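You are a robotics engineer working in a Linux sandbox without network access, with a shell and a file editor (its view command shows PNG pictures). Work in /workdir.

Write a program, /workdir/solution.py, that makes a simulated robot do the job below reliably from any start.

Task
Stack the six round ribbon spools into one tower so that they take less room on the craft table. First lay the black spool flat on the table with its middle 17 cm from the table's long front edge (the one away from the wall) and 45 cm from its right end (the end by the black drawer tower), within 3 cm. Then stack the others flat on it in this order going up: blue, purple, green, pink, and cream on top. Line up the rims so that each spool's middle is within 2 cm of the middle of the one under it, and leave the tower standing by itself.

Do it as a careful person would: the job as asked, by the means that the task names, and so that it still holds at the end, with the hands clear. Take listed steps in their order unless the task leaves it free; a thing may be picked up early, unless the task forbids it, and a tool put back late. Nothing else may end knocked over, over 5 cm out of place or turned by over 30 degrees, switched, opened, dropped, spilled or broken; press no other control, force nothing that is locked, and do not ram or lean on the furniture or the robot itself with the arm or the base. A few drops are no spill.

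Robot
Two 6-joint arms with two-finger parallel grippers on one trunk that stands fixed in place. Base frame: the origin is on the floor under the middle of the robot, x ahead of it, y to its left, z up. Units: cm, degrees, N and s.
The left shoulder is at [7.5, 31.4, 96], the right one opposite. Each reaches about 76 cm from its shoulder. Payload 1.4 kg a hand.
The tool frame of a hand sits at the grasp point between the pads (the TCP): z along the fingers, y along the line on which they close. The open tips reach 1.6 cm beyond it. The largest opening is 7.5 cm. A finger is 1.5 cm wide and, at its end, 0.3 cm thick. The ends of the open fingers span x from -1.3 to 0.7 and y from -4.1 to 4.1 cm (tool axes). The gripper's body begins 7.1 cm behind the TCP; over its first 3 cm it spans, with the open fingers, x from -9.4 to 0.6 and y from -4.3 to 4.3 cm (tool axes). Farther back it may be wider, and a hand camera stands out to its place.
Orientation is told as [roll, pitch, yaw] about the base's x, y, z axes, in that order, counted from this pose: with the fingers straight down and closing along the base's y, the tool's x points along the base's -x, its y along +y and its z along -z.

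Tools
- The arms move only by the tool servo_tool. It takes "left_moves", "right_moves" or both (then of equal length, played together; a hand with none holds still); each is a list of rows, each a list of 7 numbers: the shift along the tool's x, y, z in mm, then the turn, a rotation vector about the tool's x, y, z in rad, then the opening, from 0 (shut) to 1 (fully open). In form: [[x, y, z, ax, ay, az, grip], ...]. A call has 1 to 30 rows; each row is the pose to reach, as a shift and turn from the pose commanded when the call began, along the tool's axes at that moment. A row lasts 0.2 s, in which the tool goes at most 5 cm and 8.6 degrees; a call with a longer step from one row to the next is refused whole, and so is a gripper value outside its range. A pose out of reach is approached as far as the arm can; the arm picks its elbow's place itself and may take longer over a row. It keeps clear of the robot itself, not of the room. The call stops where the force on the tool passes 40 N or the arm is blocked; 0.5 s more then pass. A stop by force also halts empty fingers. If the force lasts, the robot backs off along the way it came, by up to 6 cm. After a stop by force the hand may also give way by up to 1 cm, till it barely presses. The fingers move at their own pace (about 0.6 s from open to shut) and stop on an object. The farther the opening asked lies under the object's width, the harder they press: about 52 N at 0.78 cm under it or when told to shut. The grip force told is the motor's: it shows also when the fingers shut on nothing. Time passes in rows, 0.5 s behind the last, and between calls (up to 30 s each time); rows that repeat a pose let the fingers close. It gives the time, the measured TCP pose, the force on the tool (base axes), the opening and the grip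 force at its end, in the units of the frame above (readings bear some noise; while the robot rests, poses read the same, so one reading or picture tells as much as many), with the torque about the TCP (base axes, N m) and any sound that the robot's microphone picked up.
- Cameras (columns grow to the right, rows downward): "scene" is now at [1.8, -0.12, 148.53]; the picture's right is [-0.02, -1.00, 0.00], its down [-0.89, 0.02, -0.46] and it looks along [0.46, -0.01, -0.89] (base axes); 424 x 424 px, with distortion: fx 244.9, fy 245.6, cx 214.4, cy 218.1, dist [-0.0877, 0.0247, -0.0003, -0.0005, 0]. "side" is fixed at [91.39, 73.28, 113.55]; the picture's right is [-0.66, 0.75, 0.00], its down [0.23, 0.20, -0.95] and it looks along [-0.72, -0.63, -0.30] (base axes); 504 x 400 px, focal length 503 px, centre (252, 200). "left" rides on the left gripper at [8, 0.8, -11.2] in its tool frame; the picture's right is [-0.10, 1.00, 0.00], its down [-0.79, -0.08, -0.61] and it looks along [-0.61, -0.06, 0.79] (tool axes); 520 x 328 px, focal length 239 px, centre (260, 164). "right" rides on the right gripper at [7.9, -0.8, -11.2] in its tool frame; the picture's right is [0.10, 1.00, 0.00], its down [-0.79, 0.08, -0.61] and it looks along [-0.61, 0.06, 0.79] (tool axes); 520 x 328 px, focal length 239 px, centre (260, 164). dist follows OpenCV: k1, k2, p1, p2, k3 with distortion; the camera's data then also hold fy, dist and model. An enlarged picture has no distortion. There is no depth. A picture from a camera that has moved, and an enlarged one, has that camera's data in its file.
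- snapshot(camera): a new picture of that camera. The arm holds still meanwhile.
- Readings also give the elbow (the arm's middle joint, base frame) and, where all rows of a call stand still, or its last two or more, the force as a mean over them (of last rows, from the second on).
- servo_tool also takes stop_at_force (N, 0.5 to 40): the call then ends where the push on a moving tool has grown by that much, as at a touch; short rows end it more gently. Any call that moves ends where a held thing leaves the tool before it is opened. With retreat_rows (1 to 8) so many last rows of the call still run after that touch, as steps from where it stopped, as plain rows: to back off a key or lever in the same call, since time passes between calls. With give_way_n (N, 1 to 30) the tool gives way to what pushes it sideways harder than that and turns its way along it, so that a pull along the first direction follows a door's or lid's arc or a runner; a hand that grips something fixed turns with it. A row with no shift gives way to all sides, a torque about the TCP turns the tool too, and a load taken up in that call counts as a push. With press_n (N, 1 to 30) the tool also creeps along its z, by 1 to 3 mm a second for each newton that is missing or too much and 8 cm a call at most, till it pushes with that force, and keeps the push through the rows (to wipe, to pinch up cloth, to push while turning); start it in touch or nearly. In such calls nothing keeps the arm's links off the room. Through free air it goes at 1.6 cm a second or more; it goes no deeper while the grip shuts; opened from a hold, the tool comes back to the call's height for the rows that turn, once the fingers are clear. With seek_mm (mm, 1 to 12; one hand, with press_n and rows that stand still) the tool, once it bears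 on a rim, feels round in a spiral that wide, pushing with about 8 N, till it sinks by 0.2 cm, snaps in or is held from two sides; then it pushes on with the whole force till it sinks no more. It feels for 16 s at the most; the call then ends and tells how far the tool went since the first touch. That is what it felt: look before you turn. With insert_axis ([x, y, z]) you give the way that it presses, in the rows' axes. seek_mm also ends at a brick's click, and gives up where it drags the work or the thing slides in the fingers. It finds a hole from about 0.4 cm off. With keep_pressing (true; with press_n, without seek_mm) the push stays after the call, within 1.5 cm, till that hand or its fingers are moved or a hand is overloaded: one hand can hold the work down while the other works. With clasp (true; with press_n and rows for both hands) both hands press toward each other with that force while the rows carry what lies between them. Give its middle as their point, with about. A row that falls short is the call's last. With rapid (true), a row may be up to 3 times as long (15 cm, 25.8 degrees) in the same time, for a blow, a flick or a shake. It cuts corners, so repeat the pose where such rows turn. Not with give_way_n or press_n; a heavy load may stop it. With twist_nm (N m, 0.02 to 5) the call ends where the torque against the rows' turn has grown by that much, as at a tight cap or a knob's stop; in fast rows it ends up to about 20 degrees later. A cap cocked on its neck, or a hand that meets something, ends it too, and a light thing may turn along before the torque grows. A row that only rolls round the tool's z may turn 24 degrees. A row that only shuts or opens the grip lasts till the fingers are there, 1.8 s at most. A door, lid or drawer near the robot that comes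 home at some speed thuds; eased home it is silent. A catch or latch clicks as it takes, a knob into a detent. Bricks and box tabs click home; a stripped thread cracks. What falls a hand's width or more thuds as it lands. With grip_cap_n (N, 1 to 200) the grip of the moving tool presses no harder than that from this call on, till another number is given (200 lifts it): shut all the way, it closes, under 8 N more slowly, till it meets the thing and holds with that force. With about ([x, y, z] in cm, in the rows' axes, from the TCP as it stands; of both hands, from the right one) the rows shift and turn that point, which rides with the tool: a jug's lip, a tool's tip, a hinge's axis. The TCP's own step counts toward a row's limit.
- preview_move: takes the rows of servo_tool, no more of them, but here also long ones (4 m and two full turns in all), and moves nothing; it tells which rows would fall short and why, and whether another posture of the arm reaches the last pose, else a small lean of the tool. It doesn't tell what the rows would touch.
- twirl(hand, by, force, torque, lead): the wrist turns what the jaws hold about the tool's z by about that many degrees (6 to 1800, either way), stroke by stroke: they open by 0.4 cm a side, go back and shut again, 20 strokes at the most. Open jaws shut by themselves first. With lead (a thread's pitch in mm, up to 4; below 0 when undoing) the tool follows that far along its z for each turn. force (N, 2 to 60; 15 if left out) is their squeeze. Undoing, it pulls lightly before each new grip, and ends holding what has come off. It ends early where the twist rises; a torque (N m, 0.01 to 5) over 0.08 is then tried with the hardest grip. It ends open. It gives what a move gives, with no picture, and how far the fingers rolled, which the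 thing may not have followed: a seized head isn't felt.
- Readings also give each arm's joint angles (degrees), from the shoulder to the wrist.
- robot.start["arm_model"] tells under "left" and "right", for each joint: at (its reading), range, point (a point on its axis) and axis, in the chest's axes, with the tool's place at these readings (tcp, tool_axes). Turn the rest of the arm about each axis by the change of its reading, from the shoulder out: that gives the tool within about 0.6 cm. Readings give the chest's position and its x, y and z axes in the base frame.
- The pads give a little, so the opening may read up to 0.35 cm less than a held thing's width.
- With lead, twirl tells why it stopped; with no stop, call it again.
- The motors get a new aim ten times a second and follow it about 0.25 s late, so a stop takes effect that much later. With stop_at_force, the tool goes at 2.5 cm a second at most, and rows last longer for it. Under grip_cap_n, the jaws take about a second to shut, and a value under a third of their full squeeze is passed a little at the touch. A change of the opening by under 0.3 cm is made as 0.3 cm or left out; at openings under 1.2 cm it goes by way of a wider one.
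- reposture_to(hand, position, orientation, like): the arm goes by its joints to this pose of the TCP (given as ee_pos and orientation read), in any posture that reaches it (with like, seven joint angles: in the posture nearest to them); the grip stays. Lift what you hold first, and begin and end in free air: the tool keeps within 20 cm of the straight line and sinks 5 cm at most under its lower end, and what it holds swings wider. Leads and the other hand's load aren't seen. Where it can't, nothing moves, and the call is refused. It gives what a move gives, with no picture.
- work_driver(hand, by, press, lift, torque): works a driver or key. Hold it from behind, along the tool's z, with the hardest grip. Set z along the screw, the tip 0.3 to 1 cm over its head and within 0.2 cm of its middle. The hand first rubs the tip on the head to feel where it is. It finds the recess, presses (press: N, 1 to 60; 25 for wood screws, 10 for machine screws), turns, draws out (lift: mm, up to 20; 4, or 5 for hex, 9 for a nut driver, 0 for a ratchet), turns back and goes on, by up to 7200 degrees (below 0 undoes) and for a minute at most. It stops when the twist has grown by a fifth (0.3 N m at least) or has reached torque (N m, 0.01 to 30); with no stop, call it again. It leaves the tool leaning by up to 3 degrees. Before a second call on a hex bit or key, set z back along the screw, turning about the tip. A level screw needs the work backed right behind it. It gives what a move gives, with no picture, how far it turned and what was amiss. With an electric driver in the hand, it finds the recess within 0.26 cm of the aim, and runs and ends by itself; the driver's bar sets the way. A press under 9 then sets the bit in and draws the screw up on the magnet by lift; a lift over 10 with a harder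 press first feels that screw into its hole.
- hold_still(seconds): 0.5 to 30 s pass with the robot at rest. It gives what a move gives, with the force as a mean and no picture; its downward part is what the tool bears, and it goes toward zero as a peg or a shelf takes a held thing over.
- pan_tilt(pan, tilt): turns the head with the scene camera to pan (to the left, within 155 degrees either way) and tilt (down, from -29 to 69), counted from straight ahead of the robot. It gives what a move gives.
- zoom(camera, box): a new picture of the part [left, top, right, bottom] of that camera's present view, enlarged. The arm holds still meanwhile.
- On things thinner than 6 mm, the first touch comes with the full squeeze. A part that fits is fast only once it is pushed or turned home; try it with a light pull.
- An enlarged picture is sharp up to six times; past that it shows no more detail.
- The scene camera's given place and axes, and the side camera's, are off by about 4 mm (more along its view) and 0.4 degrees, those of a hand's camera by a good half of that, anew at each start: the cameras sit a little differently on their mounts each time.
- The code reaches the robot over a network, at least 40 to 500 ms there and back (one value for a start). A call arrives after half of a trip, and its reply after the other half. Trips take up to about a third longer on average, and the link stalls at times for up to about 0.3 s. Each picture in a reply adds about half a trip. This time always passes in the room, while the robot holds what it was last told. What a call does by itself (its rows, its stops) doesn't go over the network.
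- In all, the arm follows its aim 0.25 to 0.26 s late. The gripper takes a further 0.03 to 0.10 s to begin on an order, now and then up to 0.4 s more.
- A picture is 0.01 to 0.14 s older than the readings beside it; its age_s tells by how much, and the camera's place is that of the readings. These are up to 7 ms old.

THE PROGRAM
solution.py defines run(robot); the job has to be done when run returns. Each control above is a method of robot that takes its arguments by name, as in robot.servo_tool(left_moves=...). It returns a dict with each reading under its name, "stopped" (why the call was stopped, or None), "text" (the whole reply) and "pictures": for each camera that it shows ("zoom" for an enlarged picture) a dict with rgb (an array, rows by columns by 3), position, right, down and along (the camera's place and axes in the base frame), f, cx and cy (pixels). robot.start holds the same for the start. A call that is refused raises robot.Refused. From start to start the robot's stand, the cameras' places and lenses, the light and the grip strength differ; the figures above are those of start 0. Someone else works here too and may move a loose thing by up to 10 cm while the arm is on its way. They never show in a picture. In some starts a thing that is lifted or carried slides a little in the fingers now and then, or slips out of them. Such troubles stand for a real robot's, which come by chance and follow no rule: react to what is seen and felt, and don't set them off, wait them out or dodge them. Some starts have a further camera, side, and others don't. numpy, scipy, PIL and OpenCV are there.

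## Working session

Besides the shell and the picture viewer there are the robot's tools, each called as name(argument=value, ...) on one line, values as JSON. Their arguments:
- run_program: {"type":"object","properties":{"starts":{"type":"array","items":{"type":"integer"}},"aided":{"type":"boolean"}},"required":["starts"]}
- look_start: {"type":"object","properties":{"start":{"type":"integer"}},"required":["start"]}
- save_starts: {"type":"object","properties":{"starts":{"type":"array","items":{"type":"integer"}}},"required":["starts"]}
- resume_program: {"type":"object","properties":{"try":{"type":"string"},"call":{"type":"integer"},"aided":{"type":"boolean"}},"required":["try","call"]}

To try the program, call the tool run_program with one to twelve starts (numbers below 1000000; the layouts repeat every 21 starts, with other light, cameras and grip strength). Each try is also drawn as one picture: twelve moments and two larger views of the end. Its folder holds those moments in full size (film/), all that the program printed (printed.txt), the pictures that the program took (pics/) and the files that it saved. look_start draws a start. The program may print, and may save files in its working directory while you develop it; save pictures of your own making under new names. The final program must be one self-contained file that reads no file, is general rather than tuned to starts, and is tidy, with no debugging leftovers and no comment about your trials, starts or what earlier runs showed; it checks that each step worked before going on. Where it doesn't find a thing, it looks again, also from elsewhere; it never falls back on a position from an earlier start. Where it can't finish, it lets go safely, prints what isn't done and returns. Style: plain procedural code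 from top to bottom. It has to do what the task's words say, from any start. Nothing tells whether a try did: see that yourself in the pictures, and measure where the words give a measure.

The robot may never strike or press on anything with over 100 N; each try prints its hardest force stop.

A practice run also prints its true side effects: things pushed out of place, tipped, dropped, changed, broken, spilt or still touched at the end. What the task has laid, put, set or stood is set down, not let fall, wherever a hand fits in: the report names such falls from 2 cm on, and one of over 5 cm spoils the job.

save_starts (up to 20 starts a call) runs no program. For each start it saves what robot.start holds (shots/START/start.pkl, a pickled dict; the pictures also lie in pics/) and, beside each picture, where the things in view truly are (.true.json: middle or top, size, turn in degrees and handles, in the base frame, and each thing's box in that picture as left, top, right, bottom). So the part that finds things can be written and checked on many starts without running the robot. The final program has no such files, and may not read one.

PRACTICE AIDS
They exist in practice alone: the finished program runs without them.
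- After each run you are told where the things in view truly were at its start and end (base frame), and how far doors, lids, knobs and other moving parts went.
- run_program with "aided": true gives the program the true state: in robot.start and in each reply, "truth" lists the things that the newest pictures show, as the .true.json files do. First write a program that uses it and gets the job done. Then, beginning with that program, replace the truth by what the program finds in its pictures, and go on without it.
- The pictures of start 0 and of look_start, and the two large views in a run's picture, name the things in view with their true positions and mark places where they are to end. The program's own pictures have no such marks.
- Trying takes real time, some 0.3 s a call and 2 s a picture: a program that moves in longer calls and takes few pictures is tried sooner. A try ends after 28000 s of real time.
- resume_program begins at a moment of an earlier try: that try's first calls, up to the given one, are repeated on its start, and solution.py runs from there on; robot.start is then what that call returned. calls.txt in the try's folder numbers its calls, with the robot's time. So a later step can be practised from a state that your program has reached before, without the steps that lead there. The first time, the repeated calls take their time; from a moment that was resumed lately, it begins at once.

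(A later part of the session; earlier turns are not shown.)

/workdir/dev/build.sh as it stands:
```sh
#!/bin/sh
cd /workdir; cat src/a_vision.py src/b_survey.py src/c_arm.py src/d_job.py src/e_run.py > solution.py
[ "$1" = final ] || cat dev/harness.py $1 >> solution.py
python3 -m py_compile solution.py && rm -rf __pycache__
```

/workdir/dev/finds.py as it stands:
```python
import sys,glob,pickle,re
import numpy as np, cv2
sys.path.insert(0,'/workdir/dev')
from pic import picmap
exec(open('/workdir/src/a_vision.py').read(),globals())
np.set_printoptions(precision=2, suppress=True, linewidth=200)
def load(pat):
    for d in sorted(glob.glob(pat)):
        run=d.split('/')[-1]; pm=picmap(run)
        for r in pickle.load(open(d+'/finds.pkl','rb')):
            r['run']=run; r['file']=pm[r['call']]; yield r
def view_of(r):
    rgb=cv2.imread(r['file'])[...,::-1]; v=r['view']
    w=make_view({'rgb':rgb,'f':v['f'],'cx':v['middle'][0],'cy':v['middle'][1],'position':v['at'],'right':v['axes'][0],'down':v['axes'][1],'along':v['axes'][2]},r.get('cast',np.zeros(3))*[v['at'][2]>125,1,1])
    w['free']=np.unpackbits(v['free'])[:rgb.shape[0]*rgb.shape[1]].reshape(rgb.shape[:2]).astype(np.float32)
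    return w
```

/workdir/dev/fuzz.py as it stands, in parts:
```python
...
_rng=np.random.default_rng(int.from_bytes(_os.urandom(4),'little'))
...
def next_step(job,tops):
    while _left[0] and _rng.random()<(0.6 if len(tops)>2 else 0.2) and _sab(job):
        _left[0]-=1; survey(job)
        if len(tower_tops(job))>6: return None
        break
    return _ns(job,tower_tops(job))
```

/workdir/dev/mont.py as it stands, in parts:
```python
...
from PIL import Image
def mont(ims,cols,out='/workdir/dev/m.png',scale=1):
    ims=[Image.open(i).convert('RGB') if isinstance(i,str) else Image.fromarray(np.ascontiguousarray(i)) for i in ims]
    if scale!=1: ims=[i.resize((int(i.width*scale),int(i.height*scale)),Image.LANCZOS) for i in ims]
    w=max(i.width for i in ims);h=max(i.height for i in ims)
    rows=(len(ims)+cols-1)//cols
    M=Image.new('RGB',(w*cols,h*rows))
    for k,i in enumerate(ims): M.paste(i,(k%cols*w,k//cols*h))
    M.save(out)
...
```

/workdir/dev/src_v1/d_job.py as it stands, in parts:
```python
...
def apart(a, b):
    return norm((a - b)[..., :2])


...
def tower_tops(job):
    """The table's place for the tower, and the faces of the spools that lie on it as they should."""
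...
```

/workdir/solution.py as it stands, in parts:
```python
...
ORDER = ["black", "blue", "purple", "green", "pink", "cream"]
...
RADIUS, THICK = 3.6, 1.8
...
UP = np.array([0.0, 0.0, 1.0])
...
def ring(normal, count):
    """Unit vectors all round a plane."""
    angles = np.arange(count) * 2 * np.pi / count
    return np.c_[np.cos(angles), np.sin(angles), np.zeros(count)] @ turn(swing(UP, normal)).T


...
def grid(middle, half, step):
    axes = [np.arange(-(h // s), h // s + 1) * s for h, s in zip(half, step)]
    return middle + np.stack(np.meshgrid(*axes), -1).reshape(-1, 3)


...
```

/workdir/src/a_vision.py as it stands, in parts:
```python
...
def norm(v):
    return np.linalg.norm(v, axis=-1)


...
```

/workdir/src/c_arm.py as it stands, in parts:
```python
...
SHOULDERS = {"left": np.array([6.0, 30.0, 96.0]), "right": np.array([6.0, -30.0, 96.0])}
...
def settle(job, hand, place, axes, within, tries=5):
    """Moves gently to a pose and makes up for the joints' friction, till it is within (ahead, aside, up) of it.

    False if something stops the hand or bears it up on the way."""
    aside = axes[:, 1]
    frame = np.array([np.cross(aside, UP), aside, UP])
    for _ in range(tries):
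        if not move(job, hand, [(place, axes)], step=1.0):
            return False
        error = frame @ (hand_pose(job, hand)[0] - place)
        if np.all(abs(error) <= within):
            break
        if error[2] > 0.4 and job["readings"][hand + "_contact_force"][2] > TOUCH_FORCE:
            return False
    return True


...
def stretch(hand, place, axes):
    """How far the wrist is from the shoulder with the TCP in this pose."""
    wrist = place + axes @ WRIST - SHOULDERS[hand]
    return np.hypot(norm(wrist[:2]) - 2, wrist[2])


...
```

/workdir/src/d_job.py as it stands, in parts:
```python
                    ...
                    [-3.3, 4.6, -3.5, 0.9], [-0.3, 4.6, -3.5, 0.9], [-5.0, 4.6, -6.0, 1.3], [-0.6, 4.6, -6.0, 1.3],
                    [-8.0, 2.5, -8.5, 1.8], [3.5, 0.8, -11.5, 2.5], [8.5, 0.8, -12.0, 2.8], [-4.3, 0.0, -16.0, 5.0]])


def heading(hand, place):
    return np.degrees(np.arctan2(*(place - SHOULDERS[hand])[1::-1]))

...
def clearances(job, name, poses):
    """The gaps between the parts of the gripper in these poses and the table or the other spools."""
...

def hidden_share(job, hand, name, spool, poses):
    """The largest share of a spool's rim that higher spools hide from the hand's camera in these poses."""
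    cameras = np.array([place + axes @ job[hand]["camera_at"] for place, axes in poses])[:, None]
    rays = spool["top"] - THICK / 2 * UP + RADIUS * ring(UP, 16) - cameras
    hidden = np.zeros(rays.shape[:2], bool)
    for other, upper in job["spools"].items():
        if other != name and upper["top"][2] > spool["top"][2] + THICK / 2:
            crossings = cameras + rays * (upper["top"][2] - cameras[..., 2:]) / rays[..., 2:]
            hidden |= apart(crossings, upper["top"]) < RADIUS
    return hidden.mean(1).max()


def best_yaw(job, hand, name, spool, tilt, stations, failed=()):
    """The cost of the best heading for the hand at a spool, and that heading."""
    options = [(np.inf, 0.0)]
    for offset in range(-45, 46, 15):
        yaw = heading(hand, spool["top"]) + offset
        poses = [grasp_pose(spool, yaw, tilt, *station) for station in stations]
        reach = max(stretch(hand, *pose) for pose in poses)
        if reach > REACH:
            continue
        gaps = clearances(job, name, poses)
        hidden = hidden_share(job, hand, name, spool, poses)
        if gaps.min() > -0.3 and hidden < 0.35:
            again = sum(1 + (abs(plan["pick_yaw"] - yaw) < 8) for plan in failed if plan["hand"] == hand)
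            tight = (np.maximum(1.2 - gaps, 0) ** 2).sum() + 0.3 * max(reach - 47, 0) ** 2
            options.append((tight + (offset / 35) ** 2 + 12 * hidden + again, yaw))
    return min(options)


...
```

run_program(starts=[1000], aided=true)

```text
start 1000: the program ran to its end; ended at 25 s after 62 calls; force stops 0; side effects: none; picture: runs/019_start1000/film.png
truly, at the start (base frame, cm): ribbon spool middle [47.0, 19.0, 75.9], turned -90.0 degrees; craft table front strip top [41.5, 50.0, 75.0], turned -90.0 degrees; ribbon spool middle [47.0, -5.0, 75.9], turned -90.0 degrees; ribbon spool middle [34.0, 7.0, 75.9], turned -90.0 degrees; ribbon spool middle [38.0, -17.0, 75.9], turned -90.0 degrees; ribbon spool middle [36.0, -5.0, 75.9], turned -90.0 degrees; ribbon spool middle [36.0, 19.0, 75.9], turned -90.0 degrees; bone folder middle [59.5, -8.3, 75.2], turned 82.0 degrees; pencil middle [57.5, -27.0, 75.4], turned -87.0 degrees; paper glue bottle middle [63.0, 5.0, 80.6], turned 80.0 degrees
truly, at the end (base frame, cm): ribbon spool middle [47.0, 19.0, 75.9], turned -90.0 degrees; craft table front strip top [41.5, 50.0, 75.0], turned -90.0 degrees; ribbon spool middle [47.0, -5.0, 75.9], turned -90.0 degrees; ribbon spool middle [34.0, 7.0, 75.9], turned -90.0 degrees; ribbon spool middle [38.0, -17.0, 75.9], turned -90.0 degrees; ribbon spool middle [36.0, -5.0, 75.9], turned -90.0 degrees; ribbon spool middle [36.0, 19.0, 75.9], turned -90.0 degrees; pencil middle [57.5, -27.0, 75.4], turned -87.0 degrees
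{'stopped': None, 'text': "right hand would fall short: row 3, 4 (row 3: the arm would meet the robot's body; short by 0.4 cm and 0.0 degrees; another posture of the arm reaches the last pose)", 'right hand would fall short': "row 3, 4 (row 3: the arm would meet the robot's body; short by 0.4 cm and 0.0 degrees; another posture of the arm reaches the last pose)", 'truth': [{'name': 'ribbon spool', 'centre': [47.0, 19.0, 75.9], 'size': [6.8, 7.2, 1.8], 'yaw': -90.0, 'tilt': 0, 'foot_top_z': [75.0, 76.8]}, {'name': 'craft table front strip', 'top': [41.5, 50.0, 75.0], 'size': [160.0, 24.0], 'yaw': -90.0}, {'name': 'ribbon spool', 'centre': [47.0, -5.0, 75.9], 'size': [6.8, 7.2, 1.8], 'yaw': -90.0, 'tilt': 0, 'foot_top_z': [75.0, 76.8]}, {'name': 'ribbon spool', 'centre': [34.0, 7.0, 75.9], 'size': [6.8, 7.2, 1.8], 'yaw': -90.0, 'tilt': 0, 'foot_top_z': [75.0, 76.8]}, {'name': 'ribbon spool', 'centre': [38.0, -17.0, 75.9], 'size': [6.8, 7.2, 1.8], 'yaw': -90.0, 'tilt': 0, 'foot_top_z': [75.0, 76.8]}, {'name': 'ribbon spool', 'centre': [36.0, -5.0, 75.9], 'size': [6.8, 7.2, 1.8], 'yaw': -90.0, 'tilt': 0, 'foot_top_z': [75.0, 76.8]}, {'name': 'ribbon spool', 'centre': [36.0, 19.0, 75.9], 'size': [6.8, 7.2, 1.8], 'yaw': -90.0, 'tilt': 0, 'foot_top_z': [75.0, 76.8]}, {'name': 'pencil', 'centre': [57.5, -27.0, 75.4], 'size': [17.2, 0.8, 0.8], 'yaw': -87.0, 'tilt': 0, 'foot_top_z': [75.0, 75.8]}]}
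```

```bash
cd /workdir && dev/build.sh final && python3 - <<'E'
import pickle,re,numpy as np
np.set_printoptions(precision=1,suppress=True,linewidth=200)
exec(open('src/a_vision.py').read()); exec(open('src/c_arm.py').read())
out,cam=pickle.load(open('runs/019_start1000/prev.pkl','rb'))
for x,y,t,o,poses,r in out:
    s=np.array([stretch('right',*p) for p in poses])
    c=np.array([np.linalg.norm((p+a@cam-SHOULDERS['right'])[:2]) for p,a in poses])
    txt=r['text'].replace('right hand would fall short: ','').replace('another posture of the arm reaches the last pose','alt').replace("the arm would meet the robot's body",'BODY')
    print(x,y,t,o,s,c,txt[:75])
E
```

```text
34 -24 12 -30 [28.1 23.9 24.1 24.  26.3] [15.7 15.7 17.3 17.8 19.8] every row is in reach
34 -24 12 0 [27.2 22.8 23.4 23.5 26.2] [11.8 11.8 14.7 15.5 18.3] every row is in reach
34 -24 12 30 [28.1 23.9 24.1 24.  26.3] [17.  17.  18.5 19.  20.9] every row is in reach
34 -24 20 -30 [26.1 21.6 21.4 21.3 23.4] [15.1 15.1 16.6 17.1 18.9] every row is in reach
34 -24 20 0 [24.7 19.8 20.1 20.  22.7] [10.5 10.5 13.4 14.2 17. ] every row is in reach
34 -24 20 30 [26.1 21.6 21.4 21.3 23.4] [16.5 16.5 17.8 18.3 20. ] every row is in reach
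34 -24 28 -30 [24.1 19.3 18.9 18.7 20.7] [14.7 14.7 16.  16.5 18.2] row 3, 4 (row 3: BODY; short by 0.4 cm and 0.0 degrees; alt)
34 -24 28 0 [22.  16.7 16.7 16.6 19.3] [ 9.5  9.5 12.4 13.2 16. ] row 3, 4, 5 (row 3: BODY; short by 0.9 cm and 0.0 degrees; alt)
34 -24 28 30 [24.1 19.3 18.9 18.7 20.7] [16.1 16.1 17.3 17.7 19.4] every row is in reach
34 -24 36 -30 [22.  17.2 16.5 16.3 18.1] [14.4 14.4 15.6 16.  17.7] row 3, 4, 5 (row 3: BODY; short by 3.9 cm and 0.0 degrees; alt)
34 -24 36 0 [19.3 13.5 13.2 13.2 15.9] [ 8.7  8.7 11.6 12.4 15.2] row 1, 2, 3, 4 (row 1: BODY; short by 4.0 cm and 9.0 degrees; alt)
34 -24 36 30 [22.  17.2 16.5 16.3 18.1] [15.8 15.8 17.  17.3 18.9] every row is in reach
31 -24 12 -30 [26.1 21.5 21.4 21.2 23.5] [13.2 13.2 14.7 15.1 16.9] every row is in reach
31 -24 12 0 [25.2 20.4 20.7 20.6 23.3] [ 8.8  8.8 11.7 12.5 15.3] row 2 (row 2: BODY; short by 3.1 cm and 0.0 degrees; alt)
31 -24 12 30 [26.1 21.5 21.4 21.2 23.5] [14.6 14.6 15.9 16.4 18.1] every row is in reach
31 -24 20 -30 [24.3 19.3 18.8 18.5 20.6] [12.8 12.8 14.  14.4 16.1] row 4 (row 4: BODY; short by 2.1 cm and 0.0 degrees; alt)
31 -24 20 0 [22.9 17.6 17.4 17.2 19.9] [ 7.6  7.6 10.5 11.3 14.1] row 1, 2, 3, 4, 5 (row 1: BODY; short by 1.6 cm and 4.0 degrees; alt)
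31 -24 20 30 [24.3 19.3 18.8 18.5 20.6] [14.2 14.2 15.3 15.7 17.3] every row is in reach
31 -24 28 -30 [22.5 17.3 16.3 15.9 17.9] [12.5 12.5 13.5 13.9 15.4] row 3, 4, 5 (row 3: BODY; short by 1.5 cm and 0.0 degrees; no clear posture
31 -24 28 0 [20.5 14.6 14.1 13.8 16.5] [ 6.6  6.6  9.5 10.3 13.1] row 1, 2, 3, 4, 5 (row 1: BODY; short by 5.1 cm and 11.0 degrees; alt)
31 -24 28 30 [22.5 17.3 16.3 15.9 17.9] [14.  14.  14.9 15.2 16.7] every row is in reach
31 -24 36 -30 [20.6 15.3 14.1 13.7 15.4] [12.3 12.3 13.2 13.5 15. ] row 3, 4, 5 (row 3: BODY; short by 3.9 cm and 0.0 degrees; no clear posture
31 -24 36 0 [18.1 11.7 10.7 10.4 13. ] [ 5.8  5.8  8.7  9.5 12.3] row 1, 2, 3, 4, 5 (row 1: BODY; short by 7.1 cm and 17.0 degrees; no clear 
31 -24 36 30 [20.6 15.3 14.1 13.7 15.4] [13.8 13.8 14.6 14.9 16.2] row 3, 4 (row 3: BODY; short by 3.1 cm and 0.0 degrees; alt)
31 -17 12 -30 [27.8 23.5 23.7 23.6 25.9] [15.3 15.3 16.9 17.4 19.3] every row is in reach
31 -17 12 0 [26.9 22.4 23.  23.  25.7] [11.3 11.3 14.2 15.  17.8] every row is in reach
31 -17 12 30 [27.8 23.5 23.7 23.6 25.9] [16.6 16.6 18.1 18.6 20.4] every row is in reach
31 -17 20 -30 [25.8 21.2 21.  20.8 23. ] [14.7 14.7 16.2 16.6 18.5] row 4, 5 (row 4: BODY; short by 2.1 cm and 0.0 degrees; alt)
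31 -17 20 0 [24.4 19.4 19.7 19.6 22.3] [10.1 10.1 13.  13.8 16.6] row 4 (row 4: BODY; short by 1.0 cm and 0.0 degrees; alt)
31 -17 20 30 [25.8 21.2 21.  20.8 23. ] [16.1 16.1 17.4 17.9 19.6] every row is in reach
31 -17 28 -30 [23.8 19.  18.5 18.2 20.2] [14.3 14.3 15.6 16.1 17.8] row 3, 4, 5 (row 3: BODY; short by 1.5 cm and 0.0 degrees; no clear posture
31 -17 28 0 [21.8 16.3 16.3 16.2 18.8] [ 9.   9.  11.9 12.7 15.5] row 1, 2, 3, 4, 5 (row 1: BODY; short by 2.5 cm and 6.0 degrees; alt)
31 -17 28 30 [23.8 19.  18.5 18.2 20.2] [15.7 15.7 16.9 17.3 18.9] every row is in reach
31 -17 36 -30 [21.8 16.9 16.1 15.9 17.7] [14.1 14.1 15.2 15.6 17.3] row 3, 4, 5 (row 3: BODY; short by 3.8 cm and 0.0 degrees; no clear posture
31 -17 36 0 [19.1 13.2 12.8 12.7 15.5] [ 8.3  8.3 11.2 12.  14.8] row 1, 2, 3, 4, 5 (row 1: BODY; short by 8.1 cm and 19.0 degrees; alt)
31 -17 36 30 [21.8 16.9 16.1 15.9 17.7] [15.5 15.5 16.6 16.9 18.5] every row is in reach
36 -28 12 -30 [29.2 25.1 25.5 25.4 27.7] [17.  17.  18.7 19.2 21.2] every row is in reach
36 -28 12 0 [28.2 24.  24.8 24.8 27.6] [13.2 13.2 16.1 16.9 19.7] every row is in reach
36 -28 12 30 [29.2 25.1 25.5 25.4 27.7] [18.2 18.2 19.9 20.4 22.2] every row is in reach
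36 -28 20 -30 [27.1 22.8 22.8 22.6 24.8] [16.3 16.3 17.9 18.4 20.3] every row is in reach
36 -28 20 0 [25.6 20.9 21.4 21.4 24.1] [11.9 11.9 14.8 15.6 18.4] every row is in reach
36 -28 20 30 [27.1 22.8 22.8 22.6 24.8] [17.7 17.7 19.1 19.6 21.4] every row is in reach
36 -28 28 -30 [25.  20.4 20.2 20.  22. ] [15.8 15.8 17.3 17.8 19.6] every row is in reach
36 -28 28 0 [22.8 17.8 18.  18.  20.7] [10.9 10.9 13.8 14.6 17.4] every row is in reach
36 -28 28 30 [25.  20.4 20.2 20.  22. ] [17.2 17.2 18.6 19.  20.7] every row is in reach
36 -28 36 -30 [22.8 18.2 17.8 17.6 19.5] [15.5 15.5 16.9 17.3 19. ] every row is in reach
36 -28 36 0 [20.  14.5 14.6 14.6 17.3] [10.2 10.2 13.1 13.8 16.6] row 3, 4, 5 (row 3: BODY; short by 3.5 cm and 0.0 degrees; alt)
36 -28 36 30 [22.8 18.2 17.8 17.6 19.5] [16.9 16.9 18.2 18.6 20.2] every row is in reach
31 -10 12 -30 [30.7 26.8 27.3 27.3 29.6] [18.7 18.7 20.5 21.1 23.1] every row is in reach
31 -10 12 0 [29.7 25.7 26.6 26.7 29.5] [15.1 15.1 18.  18.8 21.6] every row is in reach
31 -10 12 30 [30.7 26.8 27.3 27.3 29.6] [20.  20.  21.7 22.2 24.1] every row is in reach
31 -10 20 -30 [28.5 24.4 24.6 24.5 26.7] [18.  18.  19.7 20.2 22.2] row 4, 5 (row 4: BODY; short by 2.1 cm and 0.0 degrees; alt)
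31 -10 20 0 [26.9 22.6 23.2 23.3 26. ] [13.9 13.9 16.8 17.6 20.4] every row is in reach
31 -10 20 30 [28.5 24.4 24.6 24.5 26.7] [19.3 19.3 20.9 21.4 23.2] every row is in reach
31 -10 28 -30 [26.3 22.  21.9 21.9 23.9] [17.5 17.5 19.1 19.6 21.4] row 3, 4, 5 (row 3: BODY; short by 1.5 cm and 0.0 degrees; no clear posture
31 -10 28 0 [24.1 19.3 19.8 19.9 22.6] [12.9 12.9 15.8 16.6 19.4] every row is in reach
31 -10 28 30 [26.3 22.  21.9 21.9 23.9] [18.8 18.8 20.3 20.8 22.5] every row is in reach
31 -10 36 -30 [24.  19.7 19.5 19.5 21.4] [17.1 17.1 18.6 19.1 20.9] row 3, 4, 5 (row 3: BODY; short by 3.8 cm and 0.0 degrees; no clear posture
31 -10 36 0 [21.1 16.  16.4 16.5 19.2] [12.1 12.1 15.  15.8 18.6] row 3, 4, 5 (row 3: BODY; short by 3.8 cm and 0.0 degrees; alt)
31 -10 36 30 [24.  19.7 19.5 19.5 21.4] [18.5 18.5 19.9 20.3 22. ] every row is in reach
```

```bash
cd /workdir && python3 - <<'E'
import pickle,re,numpy as np
from PIL import Image, ImageDraw
np.set_printoptions(precision=1,suppress=True,linewidth=200)
exec(open('src/a_vision.py').read()); exec(open('src/c_arm.py').read())
out,cam=pickle.load(open('runs/019_start1000/prev.pkl','rb'))
P=[]
for x,y,t,o,poses,r in out:
    m=re.search(r'short: row ([\d, ]+)',r['text']); bad=[int(v) for v in m[1].replace(',',' ').split()] if m else []
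    for i,(p,a) in enumerate(poses):
        if bad and i+1>bad[0]: continue
        P.append((*(p+a@cam),t,i+1 in bad))
P=np.array(P)
im=Image.new('RGB',(800,800),'white'); d=ImageDraw.Draw(im)
X=lambda x:(x-10)*40; Z=lambda z:800-(z-80)*40
for x in range(10,31,2): d.line([X(x),0,X(x),800],fill='#ddd'); d.text((X(x)+2,2),str(x),fill='black')
for z in range(80,101,2): d.line([0,Z(z),800,Z(z)],fill='#ddd'); d.text((2,Z(z)-12),str(z),fill='black')
for x,y,z,t,b in P: d.ellipse([X(x)-4,Z(z)-4,X(x)+4,Z(z)+4],fill='red' if b else 'green')
im.save('dev/m.png')
print(P[P[:,4]>0])
E
```

```text
[[ 18.3 -19.7  85.9  28.    1. ]
 [ 18.3 -28.1  85.9  28.    1. ]
 [ 17.6 -19.5  84.   36.    1. ]
 [ 14.7 -28.9  95.5  36.    1. ]
 [ 14.7 -28.7  93.5  12.    1. ]
 [ 16.9 -20.6  85.1  20.    1. ]
 [ 13.5 -29.   98.9  20.    1. ]
 [ 15.2 -20.1  85.9  28.    1. ]
 [ 12.5 -29.2  97.3  28.    1. ]
 [ 14.4 -19.9  84.   36.    1. ]
 [ 11.8 -29.4  95.5  36.    1. ]
 [ 19.2 -36.3  84.   36.    1. ]
 [ 16.5 -17.1  85.1  20.    1. ]
 [ 18.5 -24.3  85.1  20.    1. ]
 [ 14.7 -17.   85.9  28.    1. ]
 [ 14.3 -26.5  97.3  28.    1. ]
 [ 13.9 -17.   84.   36.    1. ]
 [ 13.7 -26.9  95.5  36.    1. ]
 [ 19.  -29.9  84.   36.    1. ]
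 [ 16.8 -12.9  85.1  20.    1. ]
 [ 15.  -13.2  85.9  28.    1. ]
 [ 14.3 -13.3  84.   36.    1. ]
 [ 18.2 -21.2  84.   36.    1. ]]
```

View /workdir/dev/m.png

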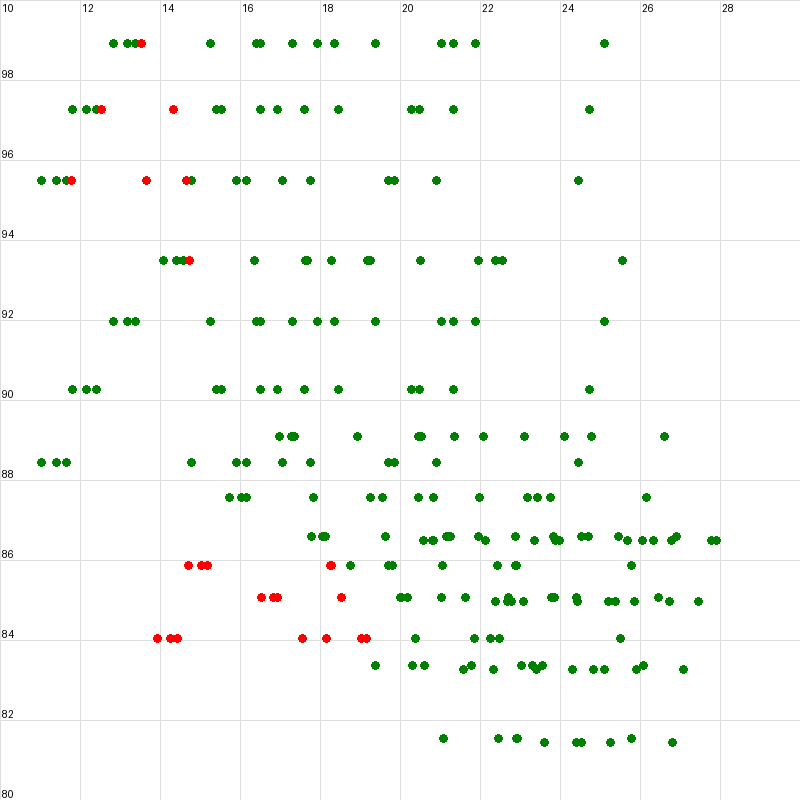

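```bash
cd /workdir && head -30 dev/t7.py dev/t8.py dev/t9.py | cut -c1-220; cat dev/fuzz.py | cut -c1-220; python3 - <<'E'
import glob,re,numpy as np
np.set_printoptions(precision=2,suppress=True,linewidth=200)
n=0
for f in sorted(glob.glob('/workdir/runs/01[2-8]*/trace.txt')):
    pos=None
    for l in open(f):
        m=re.search(r'#(\d+) [\d.]+ ([lr]) .*pos=(\[.*?\]) ori=(\[.*?\])',l)
        if m: pos=np.array(eval(m[3])); yaw=np.radians(eval(m[4])[2]); c=m[1]
        m=re.match(r' settle\(\w+, \[(.*?)\], R, \((.*?)\)\) = (\w+)',l)
        if m and m[3]=='True':
            t=np.array(m[1].split(),float); w=np.array(eval(m[2])); e=pos-t; n+=1
            e=np.array([e[0]*np.cos(yaw)+e[1]*np.sin(yaw),-e[0]*np.sin(yaw)+e[1]*np.cos(yaw),e[2]])
            if (abs(e)-w).max()>0.45: print(f.split('/')[-2],c,e,w)
print(n)
E
```

```text
==> dev/t7.py <==
from finds import *
from multiprocessing import Pool
def one(r):
    rng=np.random.default_rng(r['call']); v=view_of(r); o=r['res']; a=list(r['args']); kw={'doubt':0.25} if len(a[0])==1 else r['kw']
    s=find_spool(v,*a,**kw); neg=None
    if o and r['call']%2==0:
        t=rng.uniform(0,7); a[1]=a[1]+rng.uniform(2,8)*np.array([np.cos(t),np.sin(t),0]); n=find_spool(v,*a,**kw)
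        if n and norm(n['top']-o['top'])>0.5: neg=(round(n['quality'],2),n['top']-o['top'],round(lean(n['normal'])))
    return r['run'],r['call'],r['args'][0],r['args'][3:] or r['kw'],o and round(o['quality'],2),s and round(s['quality'],2),(s['top']-o['top']) if s and o else None,neg
R=[r for p in sys.argv[1:] for r in load('/workdir/runs/'+p) if r['view']['at'][2]<125 and len(r['args'][2])==1]
with Pool(2) as P: out=P.map(one,R)
print(len(out))
for o in out:
    if (o[4] is None)!=(o[5] is None) or (o[5] and (o[5]<0.7 or norm(o[6])>0.3)) or (o[5] is None and len(o[2])==1) or o[7]: print(o)
print(np.percentile([o[5] for o in out if o[5]],[0,1,5,25,50]))

==> dev/t8.py <==
from finds import *
import collections
D=collections.defaultdict(list)
for p in ('011*','012*','013*'):
  for r in load('/workdir/runs/'+p):
    if r['res'] and len(r['args'][0])==1 and r['res']['quality']>0.7:
        cam='head' if r['view']['at'][2]>125 else re.search(r'_(left|right|zoom)',r['file']).group(1)
        if cam!='head':
            tr=open(f"/workdir/runs/{r['run']}/trace.txt").read(); cam=re.search(rf"#{r['call']} zoom {{'camera': '(\w+)'",tr).group(1)
        D[r['run'],cam].append((r['args'][0][0],r['res']['colour']))
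res=collections.defaultdict(list); casts=collections.defaultdict(dict)
for (run,cam),L in D.items():
    per={n:np.median([c for m,c in L if m==n],0)-FACES[n] for n in set(m for m,_ in L)}
    cast=np.mean([v for n,v in per.items() if n!='black' or len(per)==1],0); casts[run][cam]=cast
    if len(per)>=4:
        for m,c in L: res[cam=='head',m].append(c-FACES[m]-cast)
for run,c in casts.items(): print(run,*[f'{k} {c[k]}' for k in ('head','left','right') if k in c])
for k in sorted(res): print(k,len(res[k]),np.mean(res[k],0),np.std(res[k],0),np.percentile(norm(np.array(res[k])*FACE_WEIGHTS),[50,99,100]))
for a in ORDER: print(a,[round(float(face_error(np.array(FACES[a]),[b])),2) for b in ORDER])

==> dev/t9.py <==
exec(open('/workdir/solution.py').read())
import time
for goal in ([50,12,75.],[50,7,75.],[45,7,75.]):
    goal=np.array(goal); print(goal,' '.join(f'{a:4d}' for a in range(0,360,30)))
    for n,d in ((1,7.3),(2,7.3),(3,7.3),(5,7.3),(2,10),(5,10),(5,13)):
        row=''
        for a in range(0,360,30):
            job={'table':75,'spools':{k:{'top':goal+(k+1)*THICK*UP,'normal':UP} for k in range(n)},'failed':[],'left':{'camera_at':np.array([8,.8,-11.2])},'right':{'camera_at':np.array([8,-.8,-11.2])}}
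            s={'top':goal+[d*np.cos(np.radians(a)),d*np.sin(np.radians(a)),THICK],'normal':UP}
            t=time.time(); p=plan_transfer(job,'a',s,goal+(n+1)*THICK*UP)
            if p: row+=f" {p['hand'][0]}{p['cost']:3.0f}"
            else:
                q=plan_transfer(job,'a',s,np.array([38,-4,76.8])); row+=' ....' if not q else ' rel '
        print(f'n={n} d={d:4.1f}   ',row)
print(time.time()-t)

# ======== practice fuzzer ========
import os as _os
_rng=np.random.default_rng(int.from_bytes(_os.urandom(4),'little'))
_left=[3]
_ns=next_step
_KINDS=['near_goal']*6+['far','touch','lean','offtower','touch']
def _sab(job):
    tops=tower_tops(job); count=len(tops)-1
    loose=[n for n in ORDER[count:] if n in job['spools'] and not covered(job,job['spools'][n],7)]
    for _ in range(30):
        kind=_rng.choice(_KINDS); a=_rng.uniform(0,2*np.pi); d=np.array([np.cos(a),np.sin(a),0])
        if not loose: return False
        name=str(_rng.choice(loose)); others=[n for n in job['spools'] if n!=name]; base=job['table']+THICK
        lo=[n for n in others if n in loose]
        if kind=='near_goal': top=np.r_[(job['goal']+d*(_rng.uniform(7.6,9) if count else _rng.uniform(0,8)))[:2],base+0.2]; over=[]
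        elif kind=='far':
            a=_rng.choice([0,np.pi])+_rng.normal()*0.6; top=job['spools'][name]['top']+10*np.array([np.cos(a),np.sin(a),0.02]); over=[]
            if not -13<top[0]-job['goal'][0]<12.5 or apart(top,job['goal']+[14.5,-13,0])<6.5 or apart(top,job['goal']+[18,-2,0])<9: continue
        elif kind=='touch' and lo: o=str(_rng.choice(lo)); top=job['spools'][o]['top']+d*7.9+0.2*UP; over=[]
        elif kind=='lean' and lo: o=str(_rng.choice(lo)); top=job['spools'][o]['top']+d*_rng.uniform(2,6.5)+(THICK+0.4)*UP; over=[o]
        elif kind=='drop': top=np.r_[(job['goal']+d*_rng.uniform(9,16))[:2],base+_rng.uniform(4,10)]; over=[]
        elif kind=='offtower' and count: name=ORDER[count]; top=tops[-1]+d*_rng.uniform(1.5,3)+(THICK+0.3)*UP; over=ORDER[:count]
        elif kind=='lean_tower' and count: name=ORDER[count]; top=tops[-1]+d*_rng.uniform(3.8,6.5)+(THICK+1.5)*UP; over=ORDER[:count]
        else: continue
        if name not in loose or not (kind=='far' or -11<top[0]-job['goal'][0]<9): continue
        if any(apart(top,job['spools'][n]['top'])<7.5 for n in job['spools'] if n not in over and n!=name): continue
        _h=hidden_share; globals()['hidden_share']=lambda j,h,n,sp,ps:(0 if sp['top'] is top else _h(j,h,n,sp,ps))
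        plan=plan_transfer(job,name,job['spools'][name],top); globals()['hidden_share']=_h
        if not plan: continue
        _w('SABOTAGE',kind,name,top,_N[0]); hand=plan['hand']
        held=pick(job,plan)
        if held:
            pose=held_pose(held,plan,top+np.clip(held['top']-job['spools'][name]['top'],-2,2))
            if carry(job,hand,name,pose[0]+2*UP,pose[1]): settle(job,hand,*pose,(0.3,0.3,0.3),tries=3)
        let_go(job,hand)
        job['spools'][name]={'top':tops[-1]+THICK*UP,'normal':UP,'flat':False} if 'tower' in kind else job['spools'][name]
        _w('SABOTAGED',_N[0])
        return True
    return False
def next_step(job,tops):
    while _left[0] and _rng.random()<(0.6 if len(tops)>2 else 0.2) and _sab(job):
        _left[0]-=1; survey(job)
        if len(tower_tops(job))>6: return None
        break
    return _ns(job,tower_tops(job))
014_start35 167 [ 0.34 -0.12  0.71] [0.4 0.3 0.2]
016_start56 163 [0.27 0.05 0.76] [0.4 0.3 0.2]
2692
```

```bash
cd /workdir && python3 - <<'E'
def sub(f,a,b):
    p='/workdir/src/'+f; s=open(p).read(); assert s.count(a)==1,(f,a); open(p,'w').write(s.replace(a,b))
sub('c_arm.py','''    False if something stops the hand or bears it up on the way."""''','''    False if something stops the hand or bears it up on the way, or if it stays well short."""''')
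sub('c_arm.py','''            return False
    return True


def set_grip''','''            return False
    return np.all(abs(error) - within < 0.8)


def set_grip''')
sub('d_job.py','''[8.5, 0.8, -12.0, 2.8], [-4.3, 0.0, -16.0, 5.0]])
''','''[8.5, 0.8, -12.0, 2.8], [-4.3, 0.0, -16.0, 5.0]])

# A hand's camera has to stay ahead of the robot's stand or above it, and away from the shoulder.
STAND_FRONT, STAND_TOP, SHOULDER_ROOM = 20.0, 87.5, 11.0
''')
sub('d_job.py','''def hidden_share(job, hand, name, spool, poses):
    """The largest share of a spool's rim that higher spools hide from the hand's camera in these poses."""
    cameras = np.array([place + axes @ job[hand]["camera_at"] for place, axes in poses])[:, None]
    rays = spool["top"] - THICK / 2 * UP + RADIUS * ring(UP, 16) - cameras
''','''def body_gap(hand, cameras):
    """The least gap between the hand's camera at these places and the robot itself."""
    stand = np.maximum(cameras[:, 0] - STAND_FRONT, cameras[:, 2] - STAND_TOP)
    return np.minimum(stand, apart(cameras, SHOULDERS[hand]) - SHOULDER_ROOM).min()


def hidden_share(job, name, spool, cameras):
    """The largest share of a spool's rim that higher spools hide from a camera at these places."""
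    cameras = cameras[:, None]
    rays = spool["top"] - THICK / 2 * UP + RADIUS * ring(UP, 16) - cameras
''')
sub('d_job.py','''        gaps = clearances(job, name, poses)
        hidden = hidden_share(job, hand, name, spool, poses)
''','''        cameras = np.array([place + axes @ job[hand]["camera_at"] for place, axes in poses])
        gaps = np.append(clearances(job, name, poses), body_gap(hand, cameras))
        hidden = hidden_share(job, name, spool, cameras)
''')
p='/workdir/dev/fuzz.py'; s=open(p).read()
s=s.replace("lambda j,h,n,sp,ps:(0 if sp['top'] is top else _h(j,h,n,sp,ps))","lambda j,n,sp,ps:(0 if sp['top'] is top else _h(j,n,sp,ps))"); open(p,'w').write(s)
E
dev/build.sh final && cat > dev/t10.py <<'E'
import sys
exec(open(sys.argv[1]).read())
from multiprocessing import Pool
BASE=dict(zip(ORDER,[(52,24),(52,0),(39,12),(43,-12),(41,0),(41,24)]))
def mk(off,k):
    goal=np.array([50+off[0],12+off[1],75.])
    job={'table':75,'goal':goal,'failed':[],'left':{'camera_at':np.array([8,.8,-11.2])},'right':{'camera_at':np.array([7.9,-.8,-11.2])}}
    job['spools']={n:{'top':goal+(i+1)*THICK*UP if i<k else np.array([BASE[n][0]+off[0],BASE[n][1]+off[1],76.8]),'normal':UP,'flat':True} for i,n in enumerate(ORDER)}
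    return job
def sim(a):
    off,k,d,ang=a; job=mk(off,k); n=ORDER[k]; s=job['spools'][n]
    s['top']=s['top']+d*np.array([np.cos(np.radians(ang)),np.sin(np.radians(ang)),0])
    if s['top'][0]<job['goal'][0]-17+1.5 or any(apart(o['top'],s['top'])<7.2 for m,o in job['spools'].items() if m!=n): return '  -  '
    for i in range(6):
        spots=job['goal']+grid(np.array([-4.0,0,0]),(7.5,33,0),(2.5,3,1))
        job['bare']=spots[[min(apart(p,o['top']) for o in job['spools'].values())>8.8 for p in spots]]
        p=next_step(job,tower_tops(job))
        if not p: return ' XXX '
        job['spools'][p['name']]={'top':p['top'],'normal':UP,'flat':True}
        if len(tower_tops(job))>k+1: return f" {p['hand'][0]}{p['tilt']:2d} " if i==0 else f'  +{i} '
    return ' LOOP'
with Pool(2) as P:
  for off in ((0,0),(0,-5),(-5,-5)):
    print(off,'          0',' '.join(f'{a:4d}' for a in range(0,360,30)))
    for k in range(6):
        for d in (6,10):
            print(f'{ORDER[k]:7s}{d:3d}',''.join(P.map(sim,[(off,k,0,0)]+[(off,k,d,a) for a in range(0,360,30)])))
E
time python3 dev/t10.py solution.py
```

```text
(0, 0)           0    0   30   60   90  120  150  180  210  240  270  300  330
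black    6  l24  l24  l24  l24  l24  l24   -    -    -   l24  l24  l24  l24 
black   10  l24  l28  l24  l24  l24  l24   -    -    -   l20  l24  l24  l28 
blue     6  l24  l36  l32  l24   -    -    -    -    -   l24  l32  l36  l36 
blue    10  l24  r40  l36  l24   -    -    -    -    -    -   r36  r36  r36 
purple   6  l24   -    -    -    -   l20   -    -    -   l24   -    -    -  
purple  10  l24   -    -    -    -    -    -    -    -    -    -    -    -  
green    6  l28  l36  l28  l24   -    -   l20  l24  l24  l32  l36  l40  l40 
green   10  l28  r40  l32  l24   -    -    -    -    -   l36  r40  r40  r40 
pink     6  l24  l24  l24  l28  l24  l24  l24  l24  l24  l24  l24  l24  l24 
pink    10  l24  l24   -    -   l24  l24   -    -    -   l24  l24  l24  l28 
cream    6  l24  l24  l24  l24  l24  l24  l24  l24  l20  l24  l24  l24  l24 
cream   10  l24  l24  l24  l24  l24  l20   -    -    -   l24  l24   -    -  
(0, -5)           0    0   30   60   90  120  150  180  210  240  270  300  330
black    6  l24  l24  l24  l24  l24  l20   -    -    -   l24  l24  l24  l24 
black   10  l24  l28  l24  l24  l24  l24   -    -    -   l24  l24  l24  l28 
blue     6  l32  r32  r32  l28   -    -    -    -    -   l32  r32  r32  r32 
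blue    10  l32  r36  r40  l28   -    -    -    -    -    -   r32  r32  r32 
purple   6  l24   -    -    -    -   l20   -    -    -   l24   -    -    -  
purple  10  l24   -    -    -    -    -    -    -    -    -    -    -    -  
green    6  r32  r32  r32  l32   -    -   l24  l28  r32  r32  r32  r32  r32 
green   10  r32  r32  r32  l28   -    -    -    -    -   r32  r32  r32  r32 
pink     6  l24  l24  l24  r36  l24  l24  l24  l24  l24  l24  l24  l24  l24 
pink    10  l24  l28   -    -   l24  l24   -    -    -   l24  l28  l32  l32 
cream    6  l24  l24  l24  l24  l24  l24  l20  l20  l24  l24  l24  l24  l24 
cream   10  l24  l24  l24  l24  l24  l24   -    -    -   l24  l24   -    -  
(-5, -5)           0    0   30   60   90  120  150  180  210  240  270  300  330
black    6  l24  l24  l24  l24  l24  l20   -    -    -   l24  l24  l24  l24 
black   10  l24  l24  l24  l24  l24  l24   -    -    -   r24  l24  l24  l24 
blue     6  l24  r24  r24  l24   -    -    -    -    -   l24  r24  r24  r24 
blue    10  l24  r28  l32  l24   -    -    -    -    -    -   r24  r24  r24 
purple   6  l24   -    -    -    -   r24   -    -    -   l24   -    -    -  
purple  10  l24   -    -    -    -    -    -    -    -    -    -    -    -  
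green    6  r28  r28  r28  l24   -    -   l20  l24  l28  r28  r28  r28  r28 
green   10  r28  r28  r28  l24   -    -    -    -    -   r24  r28  r28  r28 
pink     6  l24  l24  r28  r28  l24  l24  l24  l24  l24  l24  l24  l24  l24 
pink    10  l24  r28   -    -   r28  l20   -    -    -   l24  l24  l28  l24 
cream    6  l24  l24  l24  l24  l20  l16  r28  r28  r28  l24  l24  l24  l28 
cream   10  l24  l24  l24  l24  l24  l24   -    -    -   l24  l24   -    -  
real	0m19.206s
user	0m35.773s
sys	0m0.121s
```

```bash
cd /workdir && python3 - <<'E'
s=open('dev/fuzz.py').read()
s=s.replace("_KINDS=['near_goal']*6+['far','touch','lean','offtower','touch']","_KINDS=['front']")
s=s.replace("        elif kind=='touch' and lo:","""        elif kind=='front':
            name=str(_rng.choice([n for n in loose+['green']*3 if n in loose])); others=[n for n in job['spools'] if n!=name]
            top=job['spools'][name]['top']+d*_rng.uniform(5,10)+0.2*UP; over=[]
            if not -13.5<top[0]-job['goal'][0]<-10: continue
        elif kind=='touch' and lo:""")
s=s.replace("(kind=='far' or","(kind in('far','front') or").replace("range(30)","range(300)").replace("(0.6 if len(tops)>2 else 0.2)","0.8")
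open('dev/fuzz2.py','w').write(s)
E
dev/build.sh dev/fuzz2.py
```

```text
(no output)
```

run_program(starts=[1000,1002,1009,55,57], aided=true)

```text
start 1000: the program ran to its end; ended at 332 s after 205 calls; force stops 0; side effects: none; picture: runs/020_start1000/film.png
truly, at the start (base frame, cm): ribbon spool middle [47.0, 19.0, 75.9], turned -90.0 degrees; craft table front strip top [41.5, 50.0, 75.0], turned -90.0 degrees; ribbon spool middle [47.0, -5.0, 75.9], turned -90.0 degrees; ribbon spool middle [34.0, 7.0, 75.9], turned -90.0 degrees; ribbon spool middle [38.0, -17.0, 75.9], turned -90.0 degrees; ribbon spool middle [36.0, -5.0, 75.9], turned -90.0 degrees; ribbon spool middle [36.0, 19.0, 75.9], turned -90.0 degrees; bone folder middle [59.5, -8.3, 75.2], turned 82.0 degrees; pencil middle [57.5, -27.0, 75.4], turned -87.0 degrees; paper glue bottle middle [63.0, 5.0, 80.6], turned 80.0 degrees
truly, at the end (base frame, cm): ribbon spool middle [44.6, 7.1, 75.9], turned -108.0 degrees; craft table front strip top [41.5, 50.0, 75.0], turned -90.0 degrees; ribbon spool middle [44.7, 7.2, 77.7], turned -80.0 degrees; ribbon spool middle [44.8, 7.1, 79.5], turned -81.0 degrees; ribbon spool middle [44.8, 7.3, 81.3], turned -99.0 degrees; ribbon spool middle [44.7, 7.3, 83.1], turned -71.0 degrees; ribbon spool middle [44.6, 7.3, 84.9], turned -86.0 degrees; pencil middle [57.5, -27.0, 75.4], turned -87.0 degrees
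truly, parts that move: glue gun trigger slides from 0 (shut) to 12 (open) mm: -0 at the start, -0 to -0 on the way, -0 at the end
The tower stands.

start 1002: the program ran to its end; ended at 256 s after 148 calls; force stops 0; side effects: ribbon green on the floor; ribbon green was dropped, not set down; picture: runs/020_start1002/film.png
truly, at the start (base frame, cm): ribbon spool middle [47.0, 19.0, 75.9], turned -90.0 degrees; craft table front strip top [41.5, 50.0, 75.0], turned -90.0 degrees; ribbon spool middle [47.0, -5.0, 75.9], turned -90.0 degrees; ribbon spool middle [34.0, 7.0, 75.9], turned -90.0 degrees; ribbon spool middle [38.0, -17.0, 75.9], turned -90.0 degrees; ribbon spool middle [36.0, -5.0, 75.9], turned -90.0 degrees; ribbon spool middle [36.0, 19.0, 75.9], turned -90.0 degrees; bone folder middle [59.5, -8.3, 75.2], turned 82.0 degrees; pencil middle [57.5, -27.0, 75.4], turned -87.0 degrees; paper glue bottle middle [63.0, 5.0, 80.6], turned 80.0 degrees; eraser middle [70.0, -8.5, 75.6], turned -70.0 degrees; tacky glue bottle middle [72.0, 7.0, 81.5], turned 85.0 degrees; small pale pink paper rose middle [71.6, 29.9, 75.9], turned 89.0 degrees; ivory paper rosebud middle [70.6, 32.4, 75.7], turned -12.0 degrees; small pale pink paper rose middle [72.8, 32.8, 75.9], turned -120.0 degrees; small pale pink paper rose middle [75.0, 28.8, 75.9], turned 96.0 degrees
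truly, at the end (base frame, cm): ribbon spool middle [44.5, 6.9, 75.9], turned -106.0 degrees; craft table front strip top [41.5, 50.0, 75.0], turned -90.0 degrees; ribbon spool middle [44.7, 6.9, 77.7], turned -82.0 degrees; ribbon spool middle [44.7, 7.1, 79.5], turned -82.0 degrees; ribbon spool middle [33.7, -42.4, 0.9], turned -109.0 degrees; ribbon spool middle [36.0, -5.0, 75.9], turned -90.0 degrees; ribbon spool middle [36.0, 19.0, 75.9], turned -90.0 degrees; pencil middle [57.5, -27.0, 75.4], turned -87.0 degrees
Not stacked: green, pink, cream

start 1009: the program ran to its end; ended at 332 s after 204 calls; force stops 0; side effects: none; picture: runs/020_start1009/film.png
truly, at the start (base frame, cm): ribbon spool middle [47.0, 19.0, 75.9], turned -90.0 degrees; craft table front strip top [41.5, 50.0, 75.0], turned -90.0 degrees; ribbon spool middle [47.0, -5.0, 75.9], turned -90.0 degrees; ribbon spool middle [34.0, 7.0, 75.9], turned -90.0 degrees; ribbon spool middle [38.0, -17.0, 75.9], turned -90.0 degrees; ribbon spool middle [36.0, -5.0, 75.9], turned -90.0 degrees; ribbon spool middle [36.0, 19.0, 75.9], turned -90.0 degrees; bone folder middle [59.5, -8.3, 75.2], turned 82.0 degrees; pencil middle [57.5, -27.0, 75.4], turned -87.0 degrees
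truly, at the end (base frame, cm): ribbon spool middle [44.6, 7.1, 75.9], turned -106.0 degrees; craft table front strip top [41.5, 50.0, 75.0], turned -90.0 degrees; ribbon spool middle [44.8, 7.2, 77.7], turned -81.0 degrees; ribbon spool middle [44.7, 7.4, 79.5], turned -82.0 degrees; ribbon spool middle [45.0, 7.6, 81.3], turned -115.0 degrees; ribbon spool middle [44.9, 7.7, 83.1], turned -65.0 degrees; ribbon spool middle [44.8, 7.7, 84.9], turned -99.0 degrees; pencil middle [57.5, -27.0, 75.4], turned -87.0 degrees
truly, parts that move: glue gun trigger slides from 0 (shut) to 12 (open) mm: -0 at the start, -0 to -0 on the way, -0 at the end
The tower stands.

start 55: the program ran to its end; ended at 278 s after 220 calls; force stops 0; side effects: none; picture: runs/020_start55/film.png
truly, at the start (base frame, cm): ribbon spool middle [47.0, 19.0, 75.9], turned -90.0 degrees; craft table front strip top [41.5, 50.0, 75.0], turned -90.0 degrees; ribbon spool middle [47.0, -5.0, 75.9], turned -90.0 degrees; ribbon spool middle [34.0, 7.0, 75.9], turned -90.0 degrees; ribbon spool middle [38.0, -17.0, 75.9], turned -90.0 degrees; ribbon spool middle [36.0, -5.0, 75.9], turned -90.0 degrees; ribbon spool middle [36.0, 19.0, 75.9], turned -90.0 degrees; paper glue bottle middle [63.0, 5.0, 80.6], turned 80.0 degrees; bone folder middle [59.5, -8.3, 75.2], turned 82.0 degrees; tacky glue bottle middle [72.0, 7.0, 81.5], turned 85.0 degrees; pencil middle [57.5, -27.0, 75.4], turned -87.0 degrees
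truly, at the end (base frame, cm): ribbon spool middle [44.5, 7.7, 75.9], turned -106.0 degrees; craft table front strip top [41.5, 50.0, 75.0], turned -90.0 degrees; ribbon spool middle [44.5, 8.0, 77.7], turned -80.0 degrees; ribbon spool middle [44.4, 7.9, 79.5], turned -81.0 degrees; ribbon spool middle [44.2, 7.9, 81.3], turned -127.0 degrees; ribbon spool middle [43.9, 8.0, 83.1], turned -71.0 degrees; ribbon spool middle [43.8, 8.0, 84.9], turned -101.0 degrees; pencil middle [57.5, -27.0, 75.4], turned -87.0 degrees
truly, parts that move: glue gun trigger slides from 0 (shut) to 12 (open) mm: -0 at the start, -0 to -0 on the way, -0 at the end
The tower stands.

start 57: the program ran to its end; ended at 277 s after 213 calls; force stops 0; side effects: none; picture: runs/020_start57/film.png
truly, at the start (base frame, cm): ribbon spool middle [47.0, 19.0, 75.9], turned -90.0 degrees; craft table front strip top [41.5, 50.0, 75.0], turned -90.0 degrees; ribbon spool middle [47.0, -5.0, 75.9], turned -90.0 degrees; ribbon spool middle [34.0, 7.0, 75.9], turned -90.0 degrees; ribbon spool middle [38.0, -17.0, 75.9], turned -90.0 degrees; ribbon spool middle [36.0, -5.0, 75.9], turned -90.0 degrees; ribbon spool middle [36.0, 19.0, 75.9], turned -90.0 degrees; bone folder middle [59.5, -8.3, 75.2], turned 82.0 degrees; pencil middle [57.5, -27.0, 75.4], turned -87.0 degrees; paper glue bottle middle [63.0, 5.0, 80.6], turned 80.0 degrees; eraser middle [70.0, -8.5, 75.6], turned -70.0 degrees; ivory paper rosebud middle [70.6, 32.4, 75.7], turned -12.0 degrees; small pale pink paper rose middle [71.6, 29.9, 75.9], turned 89.0 degrees; tacky glue bottle middle [72.0, 7.0, 81.5], turned 85.0 degrees; small pale pink paper rose middle [72.8, 32.8, 75.9],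 turned -120.0 degrees; pale pink paper rosebud middle [73.9, 30.8, 75.8], turned 155.0 degrees
truly, at the end (base frame, cm): ribbon spool middle [44.4, 7.4, 75.9], turned -106.0 degrees; craft table front strip top [41.5, 50.0, 75.0], turned -90.0 degrees; ribbon spool middle [44.5, 7.5, 77.7], turned -80.0 degrees; ribbon spool middle [44.5, 7.7, 79.5], turned -79.0 degrees; ribbon spool middle [44.4, 7.6, 81.3], turned -113.0 degrees; ribbon spool middle [44.4, 7.6, 83.1], turned -71.0 degrees; ribbon spool middle [44.2, 7.4, 84.9], turned -85.0 degrees; pencil middle [57.5, -27.0, 75.4], turned -87.0 degrees
The tower stands.
```

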